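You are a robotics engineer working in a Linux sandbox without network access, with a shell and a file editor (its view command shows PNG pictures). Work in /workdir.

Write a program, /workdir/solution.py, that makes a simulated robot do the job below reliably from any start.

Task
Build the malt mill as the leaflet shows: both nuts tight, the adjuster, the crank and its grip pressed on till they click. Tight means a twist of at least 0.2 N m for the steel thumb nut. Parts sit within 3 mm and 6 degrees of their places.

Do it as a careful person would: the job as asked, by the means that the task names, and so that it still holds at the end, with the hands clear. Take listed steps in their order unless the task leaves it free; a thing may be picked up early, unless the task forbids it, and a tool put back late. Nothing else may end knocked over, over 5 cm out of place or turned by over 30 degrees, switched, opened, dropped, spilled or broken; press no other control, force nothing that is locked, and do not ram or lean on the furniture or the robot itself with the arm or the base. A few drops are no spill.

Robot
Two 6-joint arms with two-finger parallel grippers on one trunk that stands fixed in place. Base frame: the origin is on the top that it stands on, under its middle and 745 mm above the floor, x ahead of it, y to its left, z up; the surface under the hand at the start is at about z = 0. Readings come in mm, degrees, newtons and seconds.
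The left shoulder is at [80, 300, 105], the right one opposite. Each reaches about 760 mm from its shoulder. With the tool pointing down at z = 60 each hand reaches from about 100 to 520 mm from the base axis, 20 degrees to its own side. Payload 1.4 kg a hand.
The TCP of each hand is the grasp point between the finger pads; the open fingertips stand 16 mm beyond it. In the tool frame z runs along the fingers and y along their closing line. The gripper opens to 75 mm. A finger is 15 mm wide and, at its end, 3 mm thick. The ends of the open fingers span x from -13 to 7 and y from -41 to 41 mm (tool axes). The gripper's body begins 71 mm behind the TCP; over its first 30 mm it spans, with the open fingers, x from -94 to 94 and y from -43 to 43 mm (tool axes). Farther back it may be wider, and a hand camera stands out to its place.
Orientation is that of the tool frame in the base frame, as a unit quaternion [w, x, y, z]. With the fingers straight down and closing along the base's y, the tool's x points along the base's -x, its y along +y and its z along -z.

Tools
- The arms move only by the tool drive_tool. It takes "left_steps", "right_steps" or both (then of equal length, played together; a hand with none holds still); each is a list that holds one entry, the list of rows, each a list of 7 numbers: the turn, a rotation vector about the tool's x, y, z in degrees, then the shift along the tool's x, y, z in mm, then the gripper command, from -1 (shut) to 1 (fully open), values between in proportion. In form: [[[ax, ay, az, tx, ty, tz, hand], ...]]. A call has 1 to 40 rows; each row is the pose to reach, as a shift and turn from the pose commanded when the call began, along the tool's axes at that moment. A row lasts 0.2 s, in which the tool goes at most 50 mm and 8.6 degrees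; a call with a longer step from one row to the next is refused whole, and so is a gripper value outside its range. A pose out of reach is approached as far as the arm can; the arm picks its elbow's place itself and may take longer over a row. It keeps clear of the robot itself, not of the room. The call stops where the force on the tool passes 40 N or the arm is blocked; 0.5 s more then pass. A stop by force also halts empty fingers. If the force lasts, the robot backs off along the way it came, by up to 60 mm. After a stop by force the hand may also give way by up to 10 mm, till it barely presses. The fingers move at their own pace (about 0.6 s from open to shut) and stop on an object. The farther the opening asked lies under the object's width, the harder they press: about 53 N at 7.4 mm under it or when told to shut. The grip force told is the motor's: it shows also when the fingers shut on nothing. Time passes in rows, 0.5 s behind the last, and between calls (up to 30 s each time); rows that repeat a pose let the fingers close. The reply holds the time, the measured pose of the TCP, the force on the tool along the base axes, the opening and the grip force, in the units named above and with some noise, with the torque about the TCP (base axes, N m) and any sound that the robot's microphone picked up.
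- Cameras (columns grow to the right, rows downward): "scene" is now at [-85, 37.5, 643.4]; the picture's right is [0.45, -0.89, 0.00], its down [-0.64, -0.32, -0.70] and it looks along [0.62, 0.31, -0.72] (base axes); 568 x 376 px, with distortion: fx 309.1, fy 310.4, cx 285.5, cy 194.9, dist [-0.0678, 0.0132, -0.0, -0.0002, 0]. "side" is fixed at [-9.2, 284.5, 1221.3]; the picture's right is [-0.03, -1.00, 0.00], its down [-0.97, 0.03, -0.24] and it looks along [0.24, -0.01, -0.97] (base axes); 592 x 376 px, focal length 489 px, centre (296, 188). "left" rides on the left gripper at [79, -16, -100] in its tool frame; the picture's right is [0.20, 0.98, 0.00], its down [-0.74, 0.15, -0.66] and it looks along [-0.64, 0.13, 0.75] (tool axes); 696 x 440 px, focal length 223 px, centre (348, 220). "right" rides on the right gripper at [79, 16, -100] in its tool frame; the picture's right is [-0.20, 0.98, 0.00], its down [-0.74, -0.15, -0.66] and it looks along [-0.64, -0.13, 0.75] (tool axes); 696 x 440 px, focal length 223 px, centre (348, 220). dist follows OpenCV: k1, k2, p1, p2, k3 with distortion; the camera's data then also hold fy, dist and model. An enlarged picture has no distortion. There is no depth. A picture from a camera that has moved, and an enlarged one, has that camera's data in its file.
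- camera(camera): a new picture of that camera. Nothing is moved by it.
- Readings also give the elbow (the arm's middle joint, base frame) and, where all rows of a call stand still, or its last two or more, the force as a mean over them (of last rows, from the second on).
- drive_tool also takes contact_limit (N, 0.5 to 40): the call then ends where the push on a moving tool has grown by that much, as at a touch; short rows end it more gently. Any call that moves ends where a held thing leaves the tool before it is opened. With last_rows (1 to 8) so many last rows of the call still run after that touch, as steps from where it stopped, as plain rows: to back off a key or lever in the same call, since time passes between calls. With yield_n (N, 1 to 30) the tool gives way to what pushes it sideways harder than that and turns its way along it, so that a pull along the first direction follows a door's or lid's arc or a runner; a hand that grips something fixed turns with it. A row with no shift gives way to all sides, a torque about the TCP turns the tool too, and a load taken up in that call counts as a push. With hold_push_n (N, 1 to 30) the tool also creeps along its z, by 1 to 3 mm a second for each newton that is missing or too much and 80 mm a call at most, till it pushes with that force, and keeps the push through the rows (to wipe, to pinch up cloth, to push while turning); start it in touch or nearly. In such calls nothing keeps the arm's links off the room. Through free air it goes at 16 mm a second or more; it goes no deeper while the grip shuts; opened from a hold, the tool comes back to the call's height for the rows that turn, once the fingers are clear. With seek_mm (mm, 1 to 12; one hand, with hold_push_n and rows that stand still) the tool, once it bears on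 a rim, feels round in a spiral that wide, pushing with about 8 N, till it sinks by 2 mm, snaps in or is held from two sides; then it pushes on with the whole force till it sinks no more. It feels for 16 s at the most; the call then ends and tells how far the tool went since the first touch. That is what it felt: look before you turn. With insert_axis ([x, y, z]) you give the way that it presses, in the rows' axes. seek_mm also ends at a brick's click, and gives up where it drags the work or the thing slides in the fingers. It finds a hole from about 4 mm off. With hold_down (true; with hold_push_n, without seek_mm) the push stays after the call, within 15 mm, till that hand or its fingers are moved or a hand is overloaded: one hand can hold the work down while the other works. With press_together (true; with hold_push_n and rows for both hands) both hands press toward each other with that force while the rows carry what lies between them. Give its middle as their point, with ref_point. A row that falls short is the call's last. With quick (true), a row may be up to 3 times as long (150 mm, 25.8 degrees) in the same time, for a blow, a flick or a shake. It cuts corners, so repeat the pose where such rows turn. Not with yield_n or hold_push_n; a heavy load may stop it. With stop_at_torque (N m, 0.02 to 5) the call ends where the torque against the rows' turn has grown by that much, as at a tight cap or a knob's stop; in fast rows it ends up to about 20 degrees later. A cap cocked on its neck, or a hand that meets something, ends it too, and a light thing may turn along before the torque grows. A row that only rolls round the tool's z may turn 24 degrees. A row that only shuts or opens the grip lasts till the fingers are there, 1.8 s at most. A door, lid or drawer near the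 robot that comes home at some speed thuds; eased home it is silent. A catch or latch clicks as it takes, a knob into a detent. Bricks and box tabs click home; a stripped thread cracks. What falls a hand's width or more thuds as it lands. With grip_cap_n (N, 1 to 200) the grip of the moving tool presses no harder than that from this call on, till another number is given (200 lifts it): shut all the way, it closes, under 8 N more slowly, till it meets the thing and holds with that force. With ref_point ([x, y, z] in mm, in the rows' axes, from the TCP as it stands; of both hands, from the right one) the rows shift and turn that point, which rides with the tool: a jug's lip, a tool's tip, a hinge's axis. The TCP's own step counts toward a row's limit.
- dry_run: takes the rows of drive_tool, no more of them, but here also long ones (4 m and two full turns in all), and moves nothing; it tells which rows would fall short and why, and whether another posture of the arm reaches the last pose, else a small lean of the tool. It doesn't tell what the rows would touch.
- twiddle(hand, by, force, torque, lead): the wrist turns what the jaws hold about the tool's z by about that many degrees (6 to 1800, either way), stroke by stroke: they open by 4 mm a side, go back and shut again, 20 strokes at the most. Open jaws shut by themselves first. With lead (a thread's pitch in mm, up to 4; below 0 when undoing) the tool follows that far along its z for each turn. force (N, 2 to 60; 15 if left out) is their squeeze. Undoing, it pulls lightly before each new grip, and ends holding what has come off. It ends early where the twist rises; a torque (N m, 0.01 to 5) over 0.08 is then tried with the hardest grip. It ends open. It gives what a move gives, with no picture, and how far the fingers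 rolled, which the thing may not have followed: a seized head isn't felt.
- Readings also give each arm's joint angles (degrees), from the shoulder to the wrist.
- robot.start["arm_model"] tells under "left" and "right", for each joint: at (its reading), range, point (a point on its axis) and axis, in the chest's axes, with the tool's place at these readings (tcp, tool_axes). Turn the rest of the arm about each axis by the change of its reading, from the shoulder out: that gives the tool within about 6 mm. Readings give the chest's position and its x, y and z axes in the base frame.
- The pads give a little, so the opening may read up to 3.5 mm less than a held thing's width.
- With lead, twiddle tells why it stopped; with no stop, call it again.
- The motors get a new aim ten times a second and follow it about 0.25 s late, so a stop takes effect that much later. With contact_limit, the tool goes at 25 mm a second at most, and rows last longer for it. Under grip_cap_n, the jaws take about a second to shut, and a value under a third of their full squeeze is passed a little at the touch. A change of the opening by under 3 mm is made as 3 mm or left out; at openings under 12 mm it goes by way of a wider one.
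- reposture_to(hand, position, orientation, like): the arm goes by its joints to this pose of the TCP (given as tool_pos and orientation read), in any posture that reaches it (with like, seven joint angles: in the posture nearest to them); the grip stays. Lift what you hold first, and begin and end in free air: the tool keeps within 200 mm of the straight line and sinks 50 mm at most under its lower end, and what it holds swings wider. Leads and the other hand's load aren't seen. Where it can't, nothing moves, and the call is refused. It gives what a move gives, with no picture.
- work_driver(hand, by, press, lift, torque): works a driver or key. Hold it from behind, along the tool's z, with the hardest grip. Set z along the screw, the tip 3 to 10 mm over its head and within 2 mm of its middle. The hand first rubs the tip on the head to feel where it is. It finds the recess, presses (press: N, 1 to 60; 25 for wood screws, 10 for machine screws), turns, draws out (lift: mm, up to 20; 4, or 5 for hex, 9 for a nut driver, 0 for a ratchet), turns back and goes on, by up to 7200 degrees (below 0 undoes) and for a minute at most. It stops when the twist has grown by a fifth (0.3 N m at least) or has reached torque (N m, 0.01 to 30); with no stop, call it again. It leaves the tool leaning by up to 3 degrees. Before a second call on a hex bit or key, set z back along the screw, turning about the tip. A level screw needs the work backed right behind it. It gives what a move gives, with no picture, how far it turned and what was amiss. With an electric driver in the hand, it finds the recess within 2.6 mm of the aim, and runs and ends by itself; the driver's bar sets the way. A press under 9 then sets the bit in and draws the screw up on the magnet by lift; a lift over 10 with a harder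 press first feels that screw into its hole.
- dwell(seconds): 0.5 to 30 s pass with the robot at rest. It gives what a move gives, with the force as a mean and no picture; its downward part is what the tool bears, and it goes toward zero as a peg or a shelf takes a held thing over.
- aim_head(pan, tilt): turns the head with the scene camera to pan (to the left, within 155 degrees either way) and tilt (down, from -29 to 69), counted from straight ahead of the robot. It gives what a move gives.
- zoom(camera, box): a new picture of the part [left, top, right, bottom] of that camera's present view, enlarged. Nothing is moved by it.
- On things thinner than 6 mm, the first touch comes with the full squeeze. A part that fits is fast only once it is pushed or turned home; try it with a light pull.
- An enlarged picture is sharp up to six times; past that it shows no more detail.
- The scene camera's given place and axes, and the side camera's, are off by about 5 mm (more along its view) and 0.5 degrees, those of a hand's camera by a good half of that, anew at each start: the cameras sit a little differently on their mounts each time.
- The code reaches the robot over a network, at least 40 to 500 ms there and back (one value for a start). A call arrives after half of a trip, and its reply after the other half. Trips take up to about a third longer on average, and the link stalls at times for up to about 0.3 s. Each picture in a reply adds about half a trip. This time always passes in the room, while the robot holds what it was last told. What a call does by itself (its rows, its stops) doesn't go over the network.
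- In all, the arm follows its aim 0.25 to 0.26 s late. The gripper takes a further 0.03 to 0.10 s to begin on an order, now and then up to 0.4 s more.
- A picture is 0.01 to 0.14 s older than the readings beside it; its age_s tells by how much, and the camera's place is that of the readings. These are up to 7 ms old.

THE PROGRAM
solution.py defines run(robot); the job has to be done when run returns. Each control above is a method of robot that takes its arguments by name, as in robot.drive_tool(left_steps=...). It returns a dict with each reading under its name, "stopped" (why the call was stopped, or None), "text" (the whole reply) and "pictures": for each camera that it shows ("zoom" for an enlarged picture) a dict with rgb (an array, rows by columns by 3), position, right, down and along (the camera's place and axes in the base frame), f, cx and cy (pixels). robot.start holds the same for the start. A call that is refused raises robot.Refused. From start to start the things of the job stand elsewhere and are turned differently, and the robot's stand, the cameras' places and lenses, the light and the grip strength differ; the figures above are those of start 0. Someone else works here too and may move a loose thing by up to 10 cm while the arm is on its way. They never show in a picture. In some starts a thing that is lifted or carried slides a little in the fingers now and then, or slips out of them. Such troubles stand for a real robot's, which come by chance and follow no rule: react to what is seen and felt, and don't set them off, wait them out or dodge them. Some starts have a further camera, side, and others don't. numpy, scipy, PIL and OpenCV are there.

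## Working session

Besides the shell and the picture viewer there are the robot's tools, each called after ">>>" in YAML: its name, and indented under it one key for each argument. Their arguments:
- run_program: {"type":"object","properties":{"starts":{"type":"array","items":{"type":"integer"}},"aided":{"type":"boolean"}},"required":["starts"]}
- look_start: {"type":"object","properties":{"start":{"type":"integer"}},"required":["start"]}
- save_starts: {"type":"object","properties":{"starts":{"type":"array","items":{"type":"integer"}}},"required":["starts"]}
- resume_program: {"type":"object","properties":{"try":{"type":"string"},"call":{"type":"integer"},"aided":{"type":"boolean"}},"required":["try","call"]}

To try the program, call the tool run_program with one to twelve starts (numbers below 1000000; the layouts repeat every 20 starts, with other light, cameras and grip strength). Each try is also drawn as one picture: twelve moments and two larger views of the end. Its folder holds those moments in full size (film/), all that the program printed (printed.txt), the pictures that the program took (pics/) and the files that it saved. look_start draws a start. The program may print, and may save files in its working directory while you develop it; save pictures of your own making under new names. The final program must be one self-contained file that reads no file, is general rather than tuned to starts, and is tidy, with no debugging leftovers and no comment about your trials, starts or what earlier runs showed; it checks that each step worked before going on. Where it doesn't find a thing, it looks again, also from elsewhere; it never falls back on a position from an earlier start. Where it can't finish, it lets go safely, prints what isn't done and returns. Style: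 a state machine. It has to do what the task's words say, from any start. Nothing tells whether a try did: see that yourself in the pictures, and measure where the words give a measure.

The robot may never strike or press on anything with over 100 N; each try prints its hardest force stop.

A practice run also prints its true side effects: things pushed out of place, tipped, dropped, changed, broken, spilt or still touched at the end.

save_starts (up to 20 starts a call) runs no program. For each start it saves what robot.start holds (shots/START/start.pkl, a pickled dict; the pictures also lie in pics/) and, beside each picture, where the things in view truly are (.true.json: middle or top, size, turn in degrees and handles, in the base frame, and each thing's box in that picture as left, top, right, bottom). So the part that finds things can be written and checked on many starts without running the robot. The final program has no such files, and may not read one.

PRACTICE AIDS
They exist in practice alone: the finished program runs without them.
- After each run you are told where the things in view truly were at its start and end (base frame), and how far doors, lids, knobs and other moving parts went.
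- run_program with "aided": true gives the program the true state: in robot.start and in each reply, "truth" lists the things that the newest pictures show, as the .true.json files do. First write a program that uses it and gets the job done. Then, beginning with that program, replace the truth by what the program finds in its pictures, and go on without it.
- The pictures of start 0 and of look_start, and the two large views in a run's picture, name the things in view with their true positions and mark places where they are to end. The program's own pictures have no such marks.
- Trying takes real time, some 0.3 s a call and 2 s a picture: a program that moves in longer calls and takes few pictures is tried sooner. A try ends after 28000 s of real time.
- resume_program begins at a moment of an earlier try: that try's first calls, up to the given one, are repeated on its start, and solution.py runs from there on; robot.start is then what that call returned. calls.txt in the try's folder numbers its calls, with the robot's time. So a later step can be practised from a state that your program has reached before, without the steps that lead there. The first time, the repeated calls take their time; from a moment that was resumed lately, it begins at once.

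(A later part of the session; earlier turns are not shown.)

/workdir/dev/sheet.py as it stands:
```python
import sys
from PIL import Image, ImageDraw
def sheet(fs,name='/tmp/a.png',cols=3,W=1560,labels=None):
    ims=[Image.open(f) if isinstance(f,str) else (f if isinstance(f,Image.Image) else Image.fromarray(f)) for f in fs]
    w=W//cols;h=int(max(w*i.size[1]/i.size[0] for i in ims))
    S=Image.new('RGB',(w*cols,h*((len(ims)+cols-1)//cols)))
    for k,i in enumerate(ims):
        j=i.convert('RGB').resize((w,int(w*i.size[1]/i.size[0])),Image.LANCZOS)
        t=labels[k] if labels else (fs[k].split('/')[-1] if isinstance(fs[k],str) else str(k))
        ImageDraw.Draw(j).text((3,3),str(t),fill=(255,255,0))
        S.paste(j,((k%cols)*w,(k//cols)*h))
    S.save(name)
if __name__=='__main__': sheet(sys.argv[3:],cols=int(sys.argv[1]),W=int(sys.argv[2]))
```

```bash
cd /workdir; cat src/l_*.py src/m_*.py
```

```text
# ---------------------------------------------------------------- looking closely

def spread_along(frame, deviations):
    """The covariance of a twist whose standard deviations are given along the axes of a frame."""
    axes = np.kron(np.eye(2), frame[:3, :3])
    return axes @ np.diag(np.square(deviations, dtype=float)) @ axes.T


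def refit(thing, views, spread, pivot=None):
    """The thing's pose after it is moved onto its edges in the views, about the pivot, and the support for that."""
    pivot = thing.kind.middle if pivot is None else pivot
    fit = refine(Shape().add(thing.kind.shape, -pivot), thing.frame @ shift(pivot), views, spread,
                 (1.5, 1.0, 0.6, 0.3, 0.2))
    return fit.frame @ shift(-pivot), fit.support


class Mill:
    """The base and the parts that sit on it."""

    def __init__(self, base):
        self.base, self.parts = base, []

    def whole(self):
        shape = Shape().add(BASE.shape, np.zeros(3))
        for part in self.parts:
            if part.kind.is_round or part.kind is PLATE:
                shape.add(part.kind.shape, apply(inverse(self.base.frame), part.frame[:3, 3]))
        return Thing(Kind("mill", shape), self.base.frame)

    def move_to(self, frame):
        move = level([*frame[:2, 3], heading(frame[:3, 0])]) @ inverse(self.base.frame)
        for thing in (self.base, *self.parts):
            thing.frame = move @ thing.frame

    def locate(self, views):
        """Corrects the mill's place by views that show much of it, and returns how it lies off that in them."""
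        whole = self.whole()
        whole.frame = best_of(whole.kind.shape, displaced(whole.frame, 5, 1, (-3, -1.5, 0, 1.5, 3)), views[:1], 1.5)[0]
        frame, support = refit(whole, views, [0.3, 0.3, 1, 2, 2, 1], 40 * UP)
        log("mill", support, offset_from(frame, self.base.frame), views=views, things=[Thing(whole.kind, frame)])
        if support < 0.25:
            raise Trouble("the mill is not where it was")
        self.move_to(frame)
        return frame @ inverse(self.base.frame)

    def offset(self, views):
        """How the mill lies off its place, by the little that the calibration misses in the posture of the views."""
        whole = self.whole()
        frame, support = refit(whole, views, [0.15, 0.15, 0.25, 0.7, 0.7, 0.7], 60 * UP)
        log("offset", support, offset_from(frame, self.base.frame), views=views, things=[Thing(whole.kind, frame)])
        return frame @ inverse(self.base.frame)


# ---------------------------------------------------------------- the skills of the hand

PECKS = [(0, 0, 0)] * 3 + [*apply(spins(60), [1.3, 0, 0])[[0, 3, 1, 4, 2, 5]], (0, 0, 0), *apply(spins(36), [2.4, 0, 0])]


class Hand:
    """Takes, carries and fits parts, guided by its camera."""

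    def __init__(self, arm):
        self.arm, self.room, self.grasp = arm, arm.room, None

    def carried(self):
        """The held part, where it is in the room."""
        return Thing(self.room.held.kind, self.arm.tool @ self.room.held.frame)

    def look(self, points):
        return take_view(self.arm, points)

    def look_from(self, points, distances, tilts, apart_from=()):
        """Goes to a near viewpoint, unlike those of some views, and takes a picture of the points."""
        postures, ways = viewpoints(self.room, points, distances, tilts, self.arm.width, 6000)
        if not len(postures):
            postures, ways = viewpoints(self.room, points, (150, 350), (0, 70), self.arm.width, 9000)
        if not len(postures):
            raise Trouble("no place to look from")
        costs = effort(postures, self.arm.target)
        for view in apart_from:
            costs += 12 * np.maximum(35 - angle_between(ways, view.camera[:3, 3] - points.mean(0)), 0)
        self.arm.travel(postures[costs.argmin()])
        return self.look(points)

    def follow(self, path, fastest=10.0):
        self.arm.glide(path, np.full(len(path), FAR), fastest)

    def back_off(self):
        self.follow(self.room.way_out(self.room.calibration.tool(self.arm.target), self.arm.width))

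    def come_in(self, tool, opening=None):
        """Goes to a tight pose of the tool by its best straight way in."""
        path = self.room.way_out(tool, opening or self.arm.width)
        self.arm.travel(path[-1], opening)
        self.follow(path[::-1], 6)

    def sight(self, part, expected):
        """Takes one more picture of a resting part and corrects its pose, which may have changed a little."""
        views, tilt = [self.look(part.surround(8)).among(self.room.things, part)], 2 if abs(expected[2, 2]) < 0.99 else 0.3
        frame, support = refit(Thing(part.kind, expected), views, [tilt / 2, tilt / 2, 1, 0.8, 0.8, 0.6])
        moved = best_of(part.kind.shape, displaced(expected, 7, 1, (-4, 0, 4)), views, 1)[0]
        other = refit(Thing(part.kind, moved), views, [tilt, tilt, 3, 2, 2, 0.6])
        if other[1] > support + 0.08:
            frame, support = other
        log("sight", part.kind.name, support, other[1], offset_from(frame, expected), views=views, things=[Thing(part.kind, frame)])
        part.frame = frame
        if support < 0.22 or length(offset_from(frame, expected)[3:]) > 4.5:
            raise Trouble(f"the {part.kind.name} is not where it was")

    def close_in(self, part, plan):
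        """Puts the open fingers around a part, looking at it on the way."""
        arm, room = self.arm, self.room
        part.frame, opening = plan.source, plan.grasp.width + 2 * plan.slack
        path = room.way_out(part.frame @ plan.grasp.frame, opening)
        away = room.calibration.tool(path[-1])[:3, 3] - room.calibration.tool(path[0])[:3, 3]
        arm.travel(path[-1], opening)
        for share in (0.55, 0):
            self.sight(part, plan.source)
            arm.slide(shift(share * away) @ part.frame @ plan.grasp.frame, 6)
            arm.settle()
        self.sight(part, plan.source)
        miss = apply(part.frame @ plan.grasp.frame - arm.tool, PAD_POINTS[1])
        log("miss", miss, arm.lag(), arm.width)
        if length(miss) > 3.2:
            raise Trouble(f"the fingers do not get around the {part.kind.name}")

    def take(self, part, plan):
        """Grasps a part as planned and lifts it."""
        arm, room, self.grasp = self.arm, self.room, plan.grasp
        self.close_in(part, plan)
        held = inverse(arm.tool) @ part.frame
        arm.set_jaws(SHUT)
        log("shut", arm.width, arm.reply["left_finger_force"], arm.lag())
        self.check_hold()
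        room.things.remove(part)
        room.held = Thing(part.kind, shift([0, -apply(held @ plan.grasp.frame, PAD_POINTS[1])[1], 0]) @ held)
        arm.play([arm.target] * 2, Load(-part.kind.weight * UP, apply(room.held.frame, part.kind.centre)))
        self.back_off()
        log("lifted", arm.lag(), arm.reply["left_wrist_force"])
        self.sight_held([self.look(self.carried().surround(6))])

    def is_holding(self):
        return self.grasp.width - 4.5 < self.arm.width < self.grasp.width + 2

    def check_hold(self):
        if not self.is_holding():
            raise Trouble("the fingers do not hold the part")

    def sight_held(self, views):
        """Corrects the pose of the part between the fingers, where it may have slid or turned."""
        self.check_hold()
        part, tool, pad = self.carried(), views[-1].tool, PAD_POINTS[1]
        views, pivot = [view.among(self.room.things, part) for view in views], apply(inverse(self.room.held.frame), pad)
        angle, aside, deep = grid(np.arange(-30, 31, 2.5), np.arange(-8, 9), np.arange(-6, 7, 3))
        slips = shift(pad + np.outer(aside, (0.8, 0, 0.6)) + np.outer(deep, (-0.6, 0, 0.8))) @ turn(1, angle) @ shift(-pad)
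        slipped = best_of(part.kind.shape, tool @ slips @ self.room.held.frame, views[:1], 1.2)[0]
        frame, support = refit(part, views, spread_along(tool, [1, 2, 1, 0.7, 0.7, 0.7]), pivot)
        other = refit(Thing(part.kind, slipped), views, spread_along(tool, [2, 4, 2, 2.5, 0.7, 2.5]), pivot)
        if other[1] > support + 0.04:
            frame, support = other
        log("held", support, other[1], offset_from(inverse(tool) @ frame, self.room.held.frame), self.arm.width, views=views, things=[Thing(part.kind, frame)])
        if support < 0.15:
            raise Trouble(f"the {part.kind.name} is not to be seen between the fingers")
        self.room.held.frame = inverse(tool) @ frame

    def line_up(self, mill, step):
        """Looks at the held part and at the mouth of its seat; returns how the mill and that mouth lie off."""
        mouth = apply(mill.base.frame, step.seat + step.entry * UP)
        views = [self.look(np.concatenate([around(mouth, 50), self.carried().corners()])), self.look(around(mouth, 22))]
        self.sight_held(views)
        views = [view.behind([self.carried()]) for view in views]
        fix, sway = mill.offset(views), np.zeros(3)
        for roller in mill.parts:
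            if roller.kind is step.loose_host:
                views = [view.behind(view.blockers + [part for part in mill.parts if part is not roller]) for view in views]
                frame, support = refit(Thing(roller.kind, fix @ roller.frame), views, [0.5, 0.5] + [0.05] * 4, 8 * UP)
                sway = apply(frame @ inverse(roller.frame) - fix, mouth) * [1, 1, 0]
                log("sway", support, sway, views=views[1:], things=[Thing(roller.kind, frame)])
        return fix, sway

    def insert(self, mill, step, plan):
        """Brings the held part over its seat, lines it up by sight and lowers it, trying around where it catches."""
        arm, room = self.arm, self.room
        fix, sway, trim, height = np.eye(4), np.zeros(3), np.zeros(3), step.entry + 4
        seat = inverse(mill.base.frame) @ plan.target

        def tool_at(height, aside=np.zeros(3)):
            lift = inverse(plan.target) @ plan.spot.lift(height - step.drop) @ plan.target
            aside = aside + sway * np.clip((height - 9) / 18, 0, 1)
            return shift(aside) @ fix @ mill.base.frame @ seat @ lift @ inverse(room.held.frame)

        def go(*heights):
            """Goes through the heights and tells how far off the last the part has ended."""
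            arm.play(room.calibration.solve(np.array([tool_at(height, peck - trim) for height in heights + heights[-1:]])))
            self.check_hold()
            log("go", heights[-1], peck, trim, arm.lag(room.held.frame[:3, 3]) - trim, arm.push, arm.clicks)
            return arm.lag(room.held.frame[:3, 3]) - trim

        self.come_in(tool_at(height))
        for attempt, peck in enumerate(PECKS):
            if attempt in (0, 2, 9):
                fix, sway = self.line_up(mill, step)
            for _ in range(3):
                off = go(height + 2, height + 2, height + 0.5, height - 1)
                trim[:2] += 0.7 * off[:2]
                if length(off[:2]) < 0.7:
                    break
            aim, idle, behind, floor = height - 1, arm.push, off[2], step.slack - 8
            while aim > floor and length(off[:2]) < 4 and (arm.push < idle + 3.5 or off[2] < behind + 2.5):
                below = [mouth for mouth in (step.entry, *step.catches, floor + 5) if mouth < aim + 5]
                last, aim = aim, max(aim - np.clip(aim - max(below, default=0) - 2, 5, 15), floor)
                off = go(*np.linspace(last, aim, 5)[1:])
            if aim + off[2] < step.slack and length(off[:2]) < 5:
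                return aim + off[2]
            height = step.entry + 4 if length(off[:2]) > 4 else min(aim + off[2] + 4, step.entry + 4)
            go(*np.linspace(aim, height, int((height - aim) / 4) + 3)[1:])
        raise Trouble(f"the {step.kind.name} does not go in")

    def press(self, force, point):
        """Presses down at a point of the tool and lets up again; returns how far the point went down."""
        arm, before = self.arm, self.arm.load
        arm.target = arm.joints
        arm.play([arm.target] * int(3 + force / 3), Load(force * UP, point))
        log("press", force, arm.lag(point), arm.reply["left_wrist_force"], arm.clicks)
        sunk, arm.target = -arm.lag(point)[2], arm.joints
        arm.play([arm.target] * 3, before)
        return sunk

    def release(self, opening):
        """Lets go of the held part, first only just, so that it comes to rest; backs off and returns the part."""
        arm, part = self.arm, self.carried()
        arm.target, arm.bias = arm.joints, np.zeros(6)
        arm.play([arm.target] * 8, Load(), min(self.grasp.width + 2.5, opening))
        arm.set_jaws(opening)
        self.room.held = None
        self.room.things.append(part)
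        self.back_off()
        return part

    def put_down(self, plan):
        """Sets the held part on the mat."""
        self.come_in(shift(3 * UP) @ plan.target @ inverse(self.room.held.frame))
        self.sight_held([self.look(self.carried().surround(6))])
        self.arm.slide(shift(-2 * UP) @ plan.target @ inverse(self.room.held.frame), 2)
        log("down", self.arm.lag(), self.arm.push)
        return self.release(self.grasp.width + 2 * plan.slack)


# ---------------------------------------------------------------- the job

class State(Enum):
    CALIBRATE = auto()
    SURVEY = auto()
    INSPECT = auto()
    GRASP = auto()
    PUT_DOWN = auto()
    INSERT = auto()
    SCREW = auto()
    PRESS = auto()
    CHECK = auto()
    RECOVER = auto()
    PARK = auto()
    DONE = auto()


class Builder:
    """The state machine: each state is a method that does its work and returns the next state."""

    def __init__(self, robot):
        self.robot, self.room = robot, Room()
        self.arm = Arm(robot, self.room)
        self.hand = Hand(self.arm)
        self.state, self.done = State.CALIBRATE, 0
        self.mill = self.bench = self.part = self.plan = None

    @property
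    def step(self):
        return LEAFLET[self.done]

    @property
    def loose(self):
        return [thing for thing in self.room.things if thing.kind in PARTS and thing not in self.mill.parts]

    def advance(self):
        self.state = getattr(self, self.state.name.lower())()

    def calibrate(self):
        """Finds the mill's base and learns from pictures of it where the hand truly is."""
        arm, room, hand = self.arm, self.room, self.hand
        room.things = [block((100, -250, 0), (700, 950, 170)), block((580, -450, 0), (780, 1050, 600))] + TRUNK
        arm.reset()
        arm.glide(np.linspace(arm.target, arm.target + [0, -13, -7, -2, 0, 0], 10), np.full(10, 20.0), jaws=SHUT)
        view = hand.look_from(patch(np.array([340, 310, 30.0]), 200), (380, 430), (0, 12))
        base = spot_base(view, np.array([340, 310, 30.0]))
        sightings = [(view.stance, inverse(view.camera) @ base)]
        room.calibration, base = calibrate(sightings)
        arm.target = arm.joints
        outline = np.r_[np.stack(grid((-112, 0, 112), (-68, 68), (-20,)), 1), np.stack(grid((-75, 75), (-15, 15), (128,)), 1)]
        postures, chosen = viewpoints(room, apply(base, outline), (240, 320), (0, 45), SHUT, 8000)[0], [arm.target]
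        for _ in range(11):
            chosen.append(postures[np.min([length((postures - c) * [1, 1, 1, 1, 1, 0.6]) for c in chosen], 0).argmax()])
        del chosen[0]
        while chosen:
            arm.travel(chosen.pop(effort(np.array(chosen), arm.target).argmin()))
            view = hand.look(apply(base, outline))
            fit = sight_base(view, base, 36 if len(sightings) < 5 else 9)
            if fit.support > 0.45:
                sightings.append((view.stance, inverse(view.camera) @ fit.frame))
                room.calibration, base = calibrate(sightings)
                arm.target = arm.joints
        log("cal", len(sightings), np.std([offset_from(room.calibration.tool(room.calibration.joints(s)) @ room.calibration.mount @ m, base) for s, m in sightings], 0), room.calibration.errors[0])
        self.mill, self.bench = Mill(Thing(BASE, base)), Thing(BENCH, base @ turn(2, -90) @ shift([45, 0, -MAT_TOP - MILL_FLOOR]))
        room.things = [self.mill.base, self.bench] + surroundings(self.bench.frame) + TRUNK
        return State.SURVEY

    def inspect(self):
        """Takes a close look at a part for the present step."""
        parts = [part for part in self.loose if part.kind is self.step.kind]
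        if not parts:
            return State.SURVEY
        if self.part not in parts:
            self.part = max(parts, key=lambda part: part.frame[2, 2])
        part, views, size = self.part, [], self.step.kind.shape.size
        for tilts in ((0, 25), (30, 50)):
            views.append(self.hand.look_from(part.surround(18), (120 + size / 3, 170 + size / 3), tilts, views))
        others = [thing for thing in self.room.things if thing is not part]
        views = [view.among(others, part) for view in views]
        finds = []
        for guess in [part] + twins(part):
            frame = best_of(part.kind.shape, displaced(guess.frame, 16, 2, (-8, -4, 0, 4, 8)), views, 2)[0]
            finds.append(home_in(Thing(part.kind, frame).dropped(others), views, others))
        best = max(finds, key=lambda find: find.score)
        log("inspect", part.kind.name, [find.score * 10 for find in finds], offset_from(best.thing.frame, part.frame), views=views, things=[best.thing])
        if best.score < 0.4:
            self.room.things.remove(part)
            return State.SURVEY
        part.frame = best.thing.frame
        return State.GRASP

    def grasp(self):
        goal = goal_of(self.step, self.mill.base)
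        self.plan = plan_move(self.room, self.bench, self.part, goal)
        log("PLAN", self.done, self.part.kind.name, self.plan.cost, self.plan.grasp.width, self.plan.slack, describe(self.plan.source @ self.plan.grasp.frame), describe(self.plan.target @ self.plan.grasp.frame), self.plan.spot is goal)
        self.hand.take(self.part, self.plan)
        return State.INSERT if self.plan.spot is goal else State.PUT_DOWN

    def put_down(self):
        self.part = self.hand.put_down(self.plan)
        return State.INSPECT

    def insert(self):
        height = self.hand.insert(self.mill, self.step, self.plan)
        if LOG.get("hook"): LOG["hook"](self, height)
        height -= self.hand.press(self.step.push, self.room.held.frame[:3, 3])
        log("height", height)
        self.part = self.hand.release(self.plan.grasp.width + 2 * self.plan.slack)
        return State.CHECK

    def check(self):
        """Looks from the side whether the part sits in its place."""
        part, mill = self.part, self.mill
        part.frame = mill.base.frame @ shift(self.step.seat)
        wide = self.hand.look_from(around(part.middle(), 55), (150, 220), (45, 70))
        near = self.hand.look(part.surround(8))
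        seat = mill.locate([wide.behind([part]), near.behind([part])]) @ mill.base.frame @ shift(self.step.seat)
        views = [view.among(self.room.things, part) for view in (near,)]
        frame = best_of(part.kind.shape, shift(np.outer(np.arange(-2, 21, 0.5), UP)) @ seat, views, 0.7)[0]
        frame, support = refit(Thing(part.kind, frame), views, [1, 1, 1, 0.4, 0.4, 2])
        log("check", support, offset_from(frame, seat), views=views, things=[Thing(part.kind, frame)])
        part.frame = mill.base.frame @ shift(self.step.seat)
        mill.parts.append(part)
        self.done += 1
        return State.INSPECT
```

```bash
cd /workdir; cat dev/lib.py dev/h.py
```

```text
import re,glob,os,sys,pickle,time,json
for _f in sorted(glob.glob('/workdir/src/*.py')): exec(compile(open(_f).read(),_f,'exec'))
np.set_printoptions(precision=2,suppress=True,linewidth=190)
cv2.setNumThreads(1)
sys.path.insert(0,'/workdir/dev')
from sheet import sheet
def bright(rgb): return (255*(rgb/255.)**.75).astype('u1')
def overlay(v,items,zoom=1,crop=None,spacing=1.5):
    im=cv2.resize(bright(v.rgb),None,fx=zoom,fy=zoom,interpolation=cv2.INTER_CUBIC);allp=[]
    for k,it in enumerate(items):
        sh,fr=(it.kind.shape,it.frame) if hasattr(it,'kind') else it
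        _,px,_=v.outline(sh,fr,spacing);px=(px+.5)*zoom-.5;allp.append(px)
        for p in px: cv2.circle(im,tuple(map(int,np.round(p*8))),4,[(0,255,255),(255,0,255),(0,255,0),(255,255,0)][k%4],-1,cv2.LINE_AA,3)
    if crop and sum(map(len,allp)):
        p=np.concatenate(allp);c=(p.min(0)+p.max(0))/2;h=max((np.ptp(p,axis=0)/[1.4,1]).max()/2*crop,20)
        im=cv2.getRectSubPix(im,(int(2.8*h),int(2*h)),tuple(map(float,c)))
    return im
def truth(start):
    out={}
    for c in('scene','side','left','right'):
        for t in json.load(open(f'/workdir/shots/{start%20}/pics/000_{c}.true.json'))['things']: out[(t['name'],*t['centre'])]=t
    return list(out.values())
def pack(v): return dict(rgb=v.rgb,f=v.focal,cx=v.centre[0]+.5,cy=v.centre[1]+.5,joints=v.stance.joints,torques=v.stance.torques,opening=v.opening)
def unpack(d): return View(d,Stance(d['joints'],d['torques']),d['opening'])
def survey_data(s,run='012'):
    f=f'/workdir/runs/{run}_start{s}/views.pkl';cd,B=pickle.load(open(f.replace('views','cal'),'rb'));c=Calibration(**cd)
    return [unpack(d).place(c) for d in pickle.load(open(f,'rb'))],c,B
STARTS=(0,22,3,45,66,8,29,12,57,38)
NAMES={'bronze bush':BUSH,'short idler roller':SHORT_ROLLER,'white thrust ring':RING,'black spacer tube':TUBE,'red end plate':PLATE,'steel thumb nut':NUT,'yellow gap adjuster':ADJUSTER,'green crank':CRANK,'wooden crank grip':GRIP}
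def kind_of(name): return LONG_ROLLER if name.startswith('long') else NAMES.get(name)
def true_parts(s,bench):
    T=[(kind_of(t['name']),np.array(t['centre']),t['tilt']) for t in truth(s) if kind_of(t['name'])]
    T+={2:[(RING,np.array([301,711,5.]),0)],9:[(RING,np.array([292,698,11.]),90)],12:[(BUSH,np.array([129,335,8.]),0)]}.get(s%20,[])
    return [(k,apply(bench,c-[310 if s%20==12 else 360,320,0]),t) for k,c,t in T]
def truth_things(T,bench_true=None,move=np.eye(4),flip=1):
    out=[]
    for t in T:
        k=kind_of(t['name'])
        if not k: continue
        tilt=t['tilt']
        if k is CRANK: R=turn(2,t['yaw']+180*(flip>0))@turn(0,-tilt)
        elif k is PLATE: R=turn(2,t['yaw'])
        else: R=turn(2,t['yaw']+90*flip)@turn(1,tilt)
        out.append(Thing(k,move@shift(t['centre'])@R@shift(-k.shape.corners.mean(0))))
    return out
def describe(tool): return 'tilt%d/%d z%d'%(angle_between(-tool[:3,2],UP)*np.sign(tool[2,0]+1e-6),heading(tool[:3,0]),tool[2,3])
LOG=dict(n=0,robot=None)
def log(*a,views=(),things=()):
    f=lambda x:('%.2f'%x if isinstance(x,(float,np.floating)) else np.array2string(np.asarray(x),precision=1,separator=' ').replace('  ',' ') if isinstance(x,(list,np.ndarray)) else str(x))
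    r=LOG['robot'];tag=''
    if r is not None:
        for v in views:
            LOG['n']+=1;tag+=' #%d'%LOG['n'];os.makedirs('ov',exist_ok=True)
            cv2.imwrite('ov/%03d.jpg'%LOG['n'],overlay(v,things,spacing=2)[...,::-1])
            pickle.dump((pack(v),v.tool,v.camera,[(t.kind.name,t.frame) for t in things],[(t.kind.name,t.frame) for t in v.blockers]),open('ov/%03d.pkl'%LOG['n'],'wb'))
    open('log.txt','a').write(' '.join(map(f,a))+tag+(' @%d'%r.calls if r else '')+'\n')
class Counted:
    def __init__(s,robot,calls=0): s.robot,s.calls,s.start,s.Refused=robot,calls,robot.start,robot.Refused;LOG['robot']=s
    def __getattr__(s,n):
        def f(**k):
            s.calls+=1;r=getattr(s.robot,n)(**k)
            odd=[l for l in r.get('text','').split('\n') if l.strip() and not l.startswith(('left_','right_','time_s','chest','head pan','left joints allow')) and 'times; it has' not in l]
            if odd: log('ROBOT',n,' / '.join(odd)[:200])
            return r
        return f
KINDS={k.name:k for k in PARTS+(BASE,BENCH)}
def save_state(obj,robot,tag):
    class P(pickle.Pickler):
        def persistent_id(s,o):
            if o is robot: return 'robot'
            if isinstance(o,Kind) and KINDS.get(o.name) is o: return 'K'+o.name
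            if isinstance(o,Step): return 'S%d'%LEAFLET.index(o)
            if isinstance(o,dict) and 'pictures' in o: return {k:v for k,v in o.items() if k!='pictures'}
    os.makedirs('states',exist_ok=True);P(open('states/%d.pkl'%robot.calls,'wb')).dump(obj);log('STATE',tag)
def load_state(path,robot):
    class U(pickle.Unpickler):
        def persistent_load(s,i): return i if isinstance(i,dict) else robot if i=='robot' else KINDS[i[1:]] if i[0]=='K' else LEAFLET[int(i[1:])]
    return U(open(path,'rb')).load()
def load_ov(run,n):
    d,tool,cam,T,Bl=pickle.load(open('/workdir/runs/%s/ov/%03d.pkl'%(run,n),'rb'));v=unpack(d);v.tool,v.camera=tool,cam
    v.blockers=[Thing(KINDS[k],f) for k,f in Bl if k in KINDS];return v,[Thing(KINDS.get(k,BASE),f) for k,f in T]
import sys;sys.path.insert(0,'/workdir/dev')
from lib import *
import lib
_tw=lib.twins
def tw(t):
    m=t.kind.middle
    return _tw(t)+([Thing(t.kind,t.frame@shift(m)@turn(0 if t.kind.is_round else 1 if abs(t.frame[2,1])>.7 else 2,180)@shift(-m))] if t.kind in(LONG_ROLLER,SHORT_ROLLER,CRANK) else [])
lib.twins=tw
class Aided(Builder):
    def survey(self):
        if self.mill.parts or self.loose: raise Trouble('lost '+self.step.kind.name)
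        T=truth(self.layout);plate=[t for t in T if 'plate' in t['name']][0]['centre']
        self.room.things+=truth_things(T,move=self.bench.frame@shift([100-plate[0],-plate[1],0]));return State.INSPECT
def run(robot,layout=None,until=16,state=None,cls=Aided,fix=None):
    if isinstance(state,dict): state=state[int(os.getcwd().split('start')[-1])]
    if state and not state.endswith('pkl'): state='%s/states/%s.pkl'%tuple(state.split(':'))
    st=int(os.getcwd().split('start')[-1])
    if cls.__name__=='Exp':
        lib.LEAFLET=[LEAFLET[i] for i in((6,7,8,11,12) if st in(1,3,6) else (0,2,14,15) if st==4 else (1,3,13,0,2,14,15))];until=len(lib.LEAFLET)
        LEAFLET[13].loose_host=SHORT_ROLLER;LEAFLET[14].loose_host=LONG_ROLLER
    robot=Counted(robot,int(state.split('/')[-1][:-4]) if state else 0)
    b=load_state('/workdir/runs/'+state,robot) if state else cls(robot)
    b.layout=layout if layout is not None else int(os.getcwd().split('start')[-1])%20
    if fix: fix(b)
    while b.state is not State.DONE and b.done<until:
        try: b.advance()
        except Trouble as e:
            log('TROUBLE',e);LOG['t']=LOG.get('t',0)+1
            if b.room.held or LOG['t']>3: raise
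            b.hand.back_off();b.state=State.INSPECT
        save_state(b,robot,b.state.name)
class Exp(Aided):
    def insert(s):
        if s.step.kind not in(NUT,ADJUSTER,CRANK,GRIP): return super().insert()
        hand,arm,room,step,mill=s.hand,s.arm,s.room,s.step,s.mill
        hh=hand.insert(mill,step,s.plan);log('inserted',hh);save_state(s,s.robot,'INSERTED')
        zz=lambda:apply(inverse(mill.base.frame),hand.carried().frame[:3,3])-step.seat
        if step.kind is NUT: s.screw()
        else:
            arm.target=arm.joints;arm.bias*=0;c=arm.clicks
            for f in ((3,) if step.kind is CRANK else (3,6,9,12,15,18,21,24,27,30)):
                arm.play([arm.target]*3,Load(f*UP,room.held.frame[:3,3]));log('force',f,zz(),arm.reply['left_wrist_force'],arm.width)
                if arm.clicks>c: break
            arm.target=arm.joints;arm.play([arm.target]*5,Load());log('unloaded',zz(),arm.reply['left_wrist_force'])
        s.part=hand.release(s.plan.grasp.width+2*s.plan.slack)
        if step.kind is CRANK: s.poke()
        return State.CHECK
    def poke(s):
        hand,arm,room=s.hand,s.arm,s.room
        for k in range(1): v=hand.look_from(s.part.surround(15),(150,220),(50,75));log('crank',views=[v],things=[s.part])
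        top=apply(s.part.frame,[0,0,32]);top[:2]=apply(s.mill.base.frame,s.step.seat)[:2];tip=np.array([0,0,16.])
        yaw,tilt=grid(np.arange(0,360,10),np.arange(-50,51,5));T=shift(top)@turn(2,yaw)@turn(1,180+tilt)@shift(-tip)
        q,c=strain(room.calibration,T,30);c=c+strain(room.calibration,shift(20*UP)@T)[1]+.05*abs(tilt);i=np.argsort(c)[:60];i=i[np.isfinite(c[i])]
        g=room.gaps(room.calibration.solve(shift(10*UP)@T[i]),0).min(1);T=T[i[(c[i]+20/np.maximum(g,.1)).argmin()]];log('poke',describe(T))
        arm.set_jaws(SHUT);hand.come_in(shift(6*UP)@T);arm.settle(tip);arm.slide(shift(-2*UP)@T,3);c=arm.clicks
        zz=lambda:apply(inverse(s.mill.base.frame),apply(arm.tool,tip))-s.step.seat-32*UP
        for f in (3,6,9,12,15,18,21,24,27,30):
            arm.play([arm.target]*3,Load(f*UP,tip));log('force',f,zz(),arm.reply['left_wrist_force'])
            if arm.clicks>c: break
        arm.target=arm.joints;arm.play([arm.target]*5,Load());log('unloaded',zz());hand.back_off()
    def screw(s):
        hand,arm,room,step,mill=s.hand,s.arm,s.room,s.step,s.mill
        held=room.held.frame;nut=hand.carried();seat=mill.base.frame@shift(step.seat);z=nut.frame[2,3]-seat[2,3]
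        yaw0=heading((inverse(seat)@nut.frame)[:3,0]);pt=held[:3,3]
        at=lambda a,z:room.calibration.solve(seat@shift(np.outer(z+0*a,UP))@turn(2,yaw0+a)@inverse(held))
        A=np.arange(-180,181,5.);ok=(joint_room(at(A,z)-room.calibration.errors[0])>4)&(joint_room(at(A,0)-room.calibration.errors[0])>4)
        ok[ok]=room.gaps(at(A[ok],1.),31).min(1)>0.5;ok[30:37]=True;lab=ndimage.label(ok)[0];A=A[lab==lab[36]];lo,hi=A.min(),A.max();log('range',lo,hi,z)
        def rel(): 
            f=inverse(seat)@arm.tool@held;return np.r_[f[:3,3],wrap(heading(f[:3,0])-yaw0)]
        arm.bias*=0;a=0
        for k in range(70):
            Q=s.done==4 and k>3;D=21 if Q else 7;AA=np.linspace(a,lo,int((a-lo)/D)+2)[1:];AA=np.r_[AA,lo,lo];zs=z+(AA-a)/360*1.25
            k<3 and arm.play([arm.target]*2,Load(4*UP,pt));arm.play(at(AA,zs),quick=Q);r=rel();tw=arm.twist
            log('stroke',k,z,r,tw,arm.reply['left_wrist_force'],arm.width,arm.reply['left_finger_force']);z=zs[-1]
            if k<2:
                arm.play([arm.target]*4,Load(-4*UP,pt));log('pull',rel(),arm.push);arm.play([arm.target]*4,Load(2*UP,pt));log('back',rel(),arm.push)
            if z<3 and tw>.2:
                arm.target=arm.joints;arm.play([arm.target]*3,Load(),31);arm.play(at(np.linspace(lo,lo+60,10),z));arm.squeeze=200;arm.set_jaws(SHUT)
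                for a in lo+60-np.arange(2,30,2.):
                    arm.play(at(np.array([a,a,a]),z));log('tight',a,rel(),arm.twist,arm.reply['left_wrist_force'])
                    if arm.twist>.55: break
                break
            arm.squeeze=15;arm.play([arm.target]*3,Load(),31);arm.play(at(np.r_[np.linspace(lo,hi,int((hi-lo)/D)+2),hi],z),quick=Q);a=hi
            if k<4 or k%4==0:
                vs=[hand.look(around(apply(seat,z*UP),45)),hand.look(around(apply(seat,(z+4)*UP),22))];th=Thing(NUT,seat@shift(z*UP))
                fix=mill.offset([v.behind([th]) for v in vs]);vs=[v.behind(mill.parts) for v in vs[1:]]
                fr=best_of(NUT.shape,shift(np.outer(np.arange(-5,5.1,.5),UP))@fix@th.frame,vs,.7)[0];fr,sup=refit(Thing(NUT,fr),vs,[1,1,1,.3,.3,2])
                o=offset_from(fr,fix@seat);log('nut',sup,o,views=vs,things=[Thing(NUT,fr)])
                if sup>.25: z=o[5];arm.play(at(np.array([a,a]),z))
            arm.play([arm.target]*(2 if Q else 4),None,SHUT)
        arm.squeeze=200
```

```bash
cd /workdir; grep -n "patch(" dev/*.py | cut -c1-260; cat dev/t19.py; cat dev/fake.py | head -60
```

```text
dev/e4.py:12:    P=patch(np.array([340,310,30.]),200);Q,N=viewpoints(room,P,(380,430),(0,12),0);arm.travel(Q[effort(Q,arm.target).argmin()]);shot('first',P)
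dev/e4.py:23:            p=mill*[1,1,0]+[x,y,20];P=patch(p,125);Q,N=viewpoints(room,P,(290,350),(0,22),0,5000)
dev/e5.py:8:    P=patch(np.array([340,310,30.]),200);Q,N=viewpoints(room,P,(380,430),(0,12),0);arm.travel(Q[effort(Q,arm.target).argmin()]);v=take_view(arm,P)
from lib import *
ims=[];lab=[]
for s,kind in [(66,LONG_ROLLER),(66,BUSH),(8,BUSH),(57,LONG_ROLLER),(57,BUSH),(38,SHORT_ROLLER),(3,SHORT_ROLLER),(3,LONG_ROLLER),(8,GRIP),(8,SHORT_ROLLER)]:
    V,c,B=survey_data(s);bench=B@turn(2,-90)@shift([45,0,-41.6]);base=Thing(BASE,B);T=true_parts(s,bench)
    bench=refine(BENCH.shape,bench,V[12:],[.01,.01,.5,3,3,.01],(4,2.5,1.5,1,.6)).frame
    others=[base,Thing(BENCH,bench)]+surroundings(bench);sw=Sweep(V,bench[:3,3]-[330,490,0],bench[:3,3]+[250,530,0],others,(0,12,26))
    H=[h for h in sw.hunches(kind) if not any(o.distance(h.thing.middle())<4 for o in others if o.kind.name=='block')]
    for k,p,t in T:
        if k is kind and t>20:
            r=[(i,h.thing) for i,h in enumerate(H) if length(h.thing.middle()-p)<20][:3]
            print(s,kind.name,p.round(),t,[(i,(h.middle()-p).round().tolist(),round(angle_between(h.frame[:3,2],UP))) for i,h in r])
            if not r: continue
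            h=r[0][1].dropped(others);vs=views_of(h,V,others);f=identify(h,vs,others);th=f.thing
            fit=refine(th.kind.shape,th.frame,vs,[.01]*6,(.5,))
            print('   ',len(vs),th.kind.name,'%.2f sup %.2f agr %.2f gap %.1f'%(f.score,fit.support,best_of(th.kind.shape,th.frame[None],vs,1)[1],th.gap(others)),th.middle()-p,'%.0f'%angle_between(th.frame[:3,2],UP),np.array(off_colour(th,vs)))
            ims.append(overlay(vs[0],[th],3,1.3,2));lab.append(f'{s} {kind.name}')
sheet(ims,cols=5,labels=lab)
from lib import *
class Fake:
    class Refused(Exception): pass
    def __init__(s,start):
        s.start=pickle.load(open(f'/workdir/shots/{start}/start.pkl','rb'));s.start['truth']=truth(start);s.T=forward(read_joints(s.start));s.g=75;s.calls=0;s.rows=0;s.path=[]
    def rep(s):
        q=backward(s.T);s.calls+=1;assert (q>JOINT_MIN).all() and (q<JOINT_MAX).all(),q
        return {'stopped':None,'text':'','left_tool_pos':s.T[:3,3].tolist(),'left_joint angles':np.insert(q,2,0).tolist(),'left_grip_width':s.g}
    def reposture_to(s,hand,position,orientation):
        s.T=pose(Rotation.from_quat(np.roll(orientation,-1)).as_matrix(),position);return s.rep()
    def drive_tool(s,left_steps):
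        R=np.array(left_steps[0]);assert len(R)<=40;d=np.diff(R,axis=0,prepend=np.zeros((1,7)));s.rows+=len(R)
        s.T=s.T@from_twist(R[-1,:6]);s.g=(R[-1,6]+1)*37.5;return s.rep()
    def zoom(s,camera,box):
        k=696/(box[2]-box[0]);return {'pictures':{'zoom':dict(rgb=np.zeros((440,696,3),'u1'),f=223.1*k,cx=(348-box[0])*k,cy=(220-box[1])*k)}}
```

```bash
cd /workdir; sed -n 8,32p dev/e4.py | cut -c1-260; cat dev/t13.py | cut -c1-260
```

```text
    room.things=[box((400,350,85),(600,1200,170)),box((mill[0]+380,300,300),(200,1500,600)),box((-30,0,400),(130,130,800)),box((250,-330,250),(700,200,500))]
    arm.reset();up=arm.target+[0,-13,-7,-2,0,0];arm.glide(np.linspace(arm.target,up,10),np.full(10,20.),jaws=SHUT);arm.feel_friction()
    print('friction',arm.friction,arm.bias,arm.tool[:3,3],room.clearance(arm.target[None],0))
    def shot(tag,pts): d=pack(take_view(arm,pts));d['tag']=tag;d['err']=arm.aim-arm.reading;d['ways']=arm.ways;d['lag']=arm.target-arm.joints;out.append(d)
    P=patch(np.array([340,310,30.]),200);Q,N=viewpoints(room,P,(380,430),(0,12),0);arm.travel(Q[effort(Q,arm.target).argmin()]);shot('first',P)
    M=apply(shift(mill)@turn(2,90),np.r_[np.stack(grid((-112,0,112),(-68,68),(-20,)),1),np.stack(grid((-75,75),(-15,15),(128,)),1)]);Q,N=viewpoints(room,M,(240,320),(0,45),0,8000);print(len(Q))
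    chosen=[arm.target]
    for k in range(11):
        d=np.min([length((Q-c)*[1,1,1,1,1,.6]) for c in chosen],0);chosen.append(Q[d.argmax()])
    chosen=chosen[1:]
    while chosen:
        q=chosen.pop(effort(np.array(chosen),arm.target).argmin());arm.travel(q)
        shot('cal',M)
    for j,y in enumerate(np.linspace(-370,420,6)):
        for x in (-150,10,165)[::(-1)**j]:
            p=mill*[1,1,0]+[x,y,20];P=patch(p,125);Q,N=viewpoints(room,P,(290,350),(0,22),0,5000)
            if not len(Q): print('none',p);continue
            arm.travel(Q[(effort(Q,arm.target)+15*angle_between(N,UP)).argmin()])
            shot('survey',P)
    pickle.dump(out,open('views.pkl','wb'));print('lag',np.std([d['lag'] for d in out],0),'cpu',time.process_time()-t0)
from lib import *
for s in map(int,sys.argv[1:]):
    V,c,B=survey_data(s);bench=B@turn(2,-90)@shift([45,0,-41.6]);base=Thing(BASE,B);T=true_parts(s,bench);t0=time.time()
    bench=refine(BENCH.shape,bench,V[12:],[.01,.01,.5,3,3,.01],(4,2.5,1.5,1,.6)).frame
    known=[base,Thing(BENCH,bench)]+surroundings(bench);wanted=[k for k in PARTS for _ in range(k.count)];o=[];spent=[]
    for n in range(3):
      if wanted:
        P=find_parts(wanted,Sweep(V,bench[:3,3]-[330,490,0],bench[:3,3]+[250,530,0],known,(0,12,26)),spent,3+4*n);o.append('|| %.0fs'%(time.time()-t0))
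        for f in P:
            p=f.thing;d,t=min((length(p.middle()-c),t) for k,c,t in T if k is p.kind);tl=angle_between(p.frame[:3,2],UP)
            bad=d>5.5 or (abs(tl-t)>12 and not p.kind.reversible)
            if bad or f.score<.8 or n: o.append('%s %.2f'%(p.kind.name[:5],f.score)+(' BAD(%.0f %.0f/%.0f %s)'%(d,tl,t,p.middle().round()) if bad else ''))
            if bad: spent.append(p)
            else: known.append(p);wanted.remove(p.kind)
    print(s,', '.join(o),'MISSING',[k.name for k in wanted],flush=True)
```

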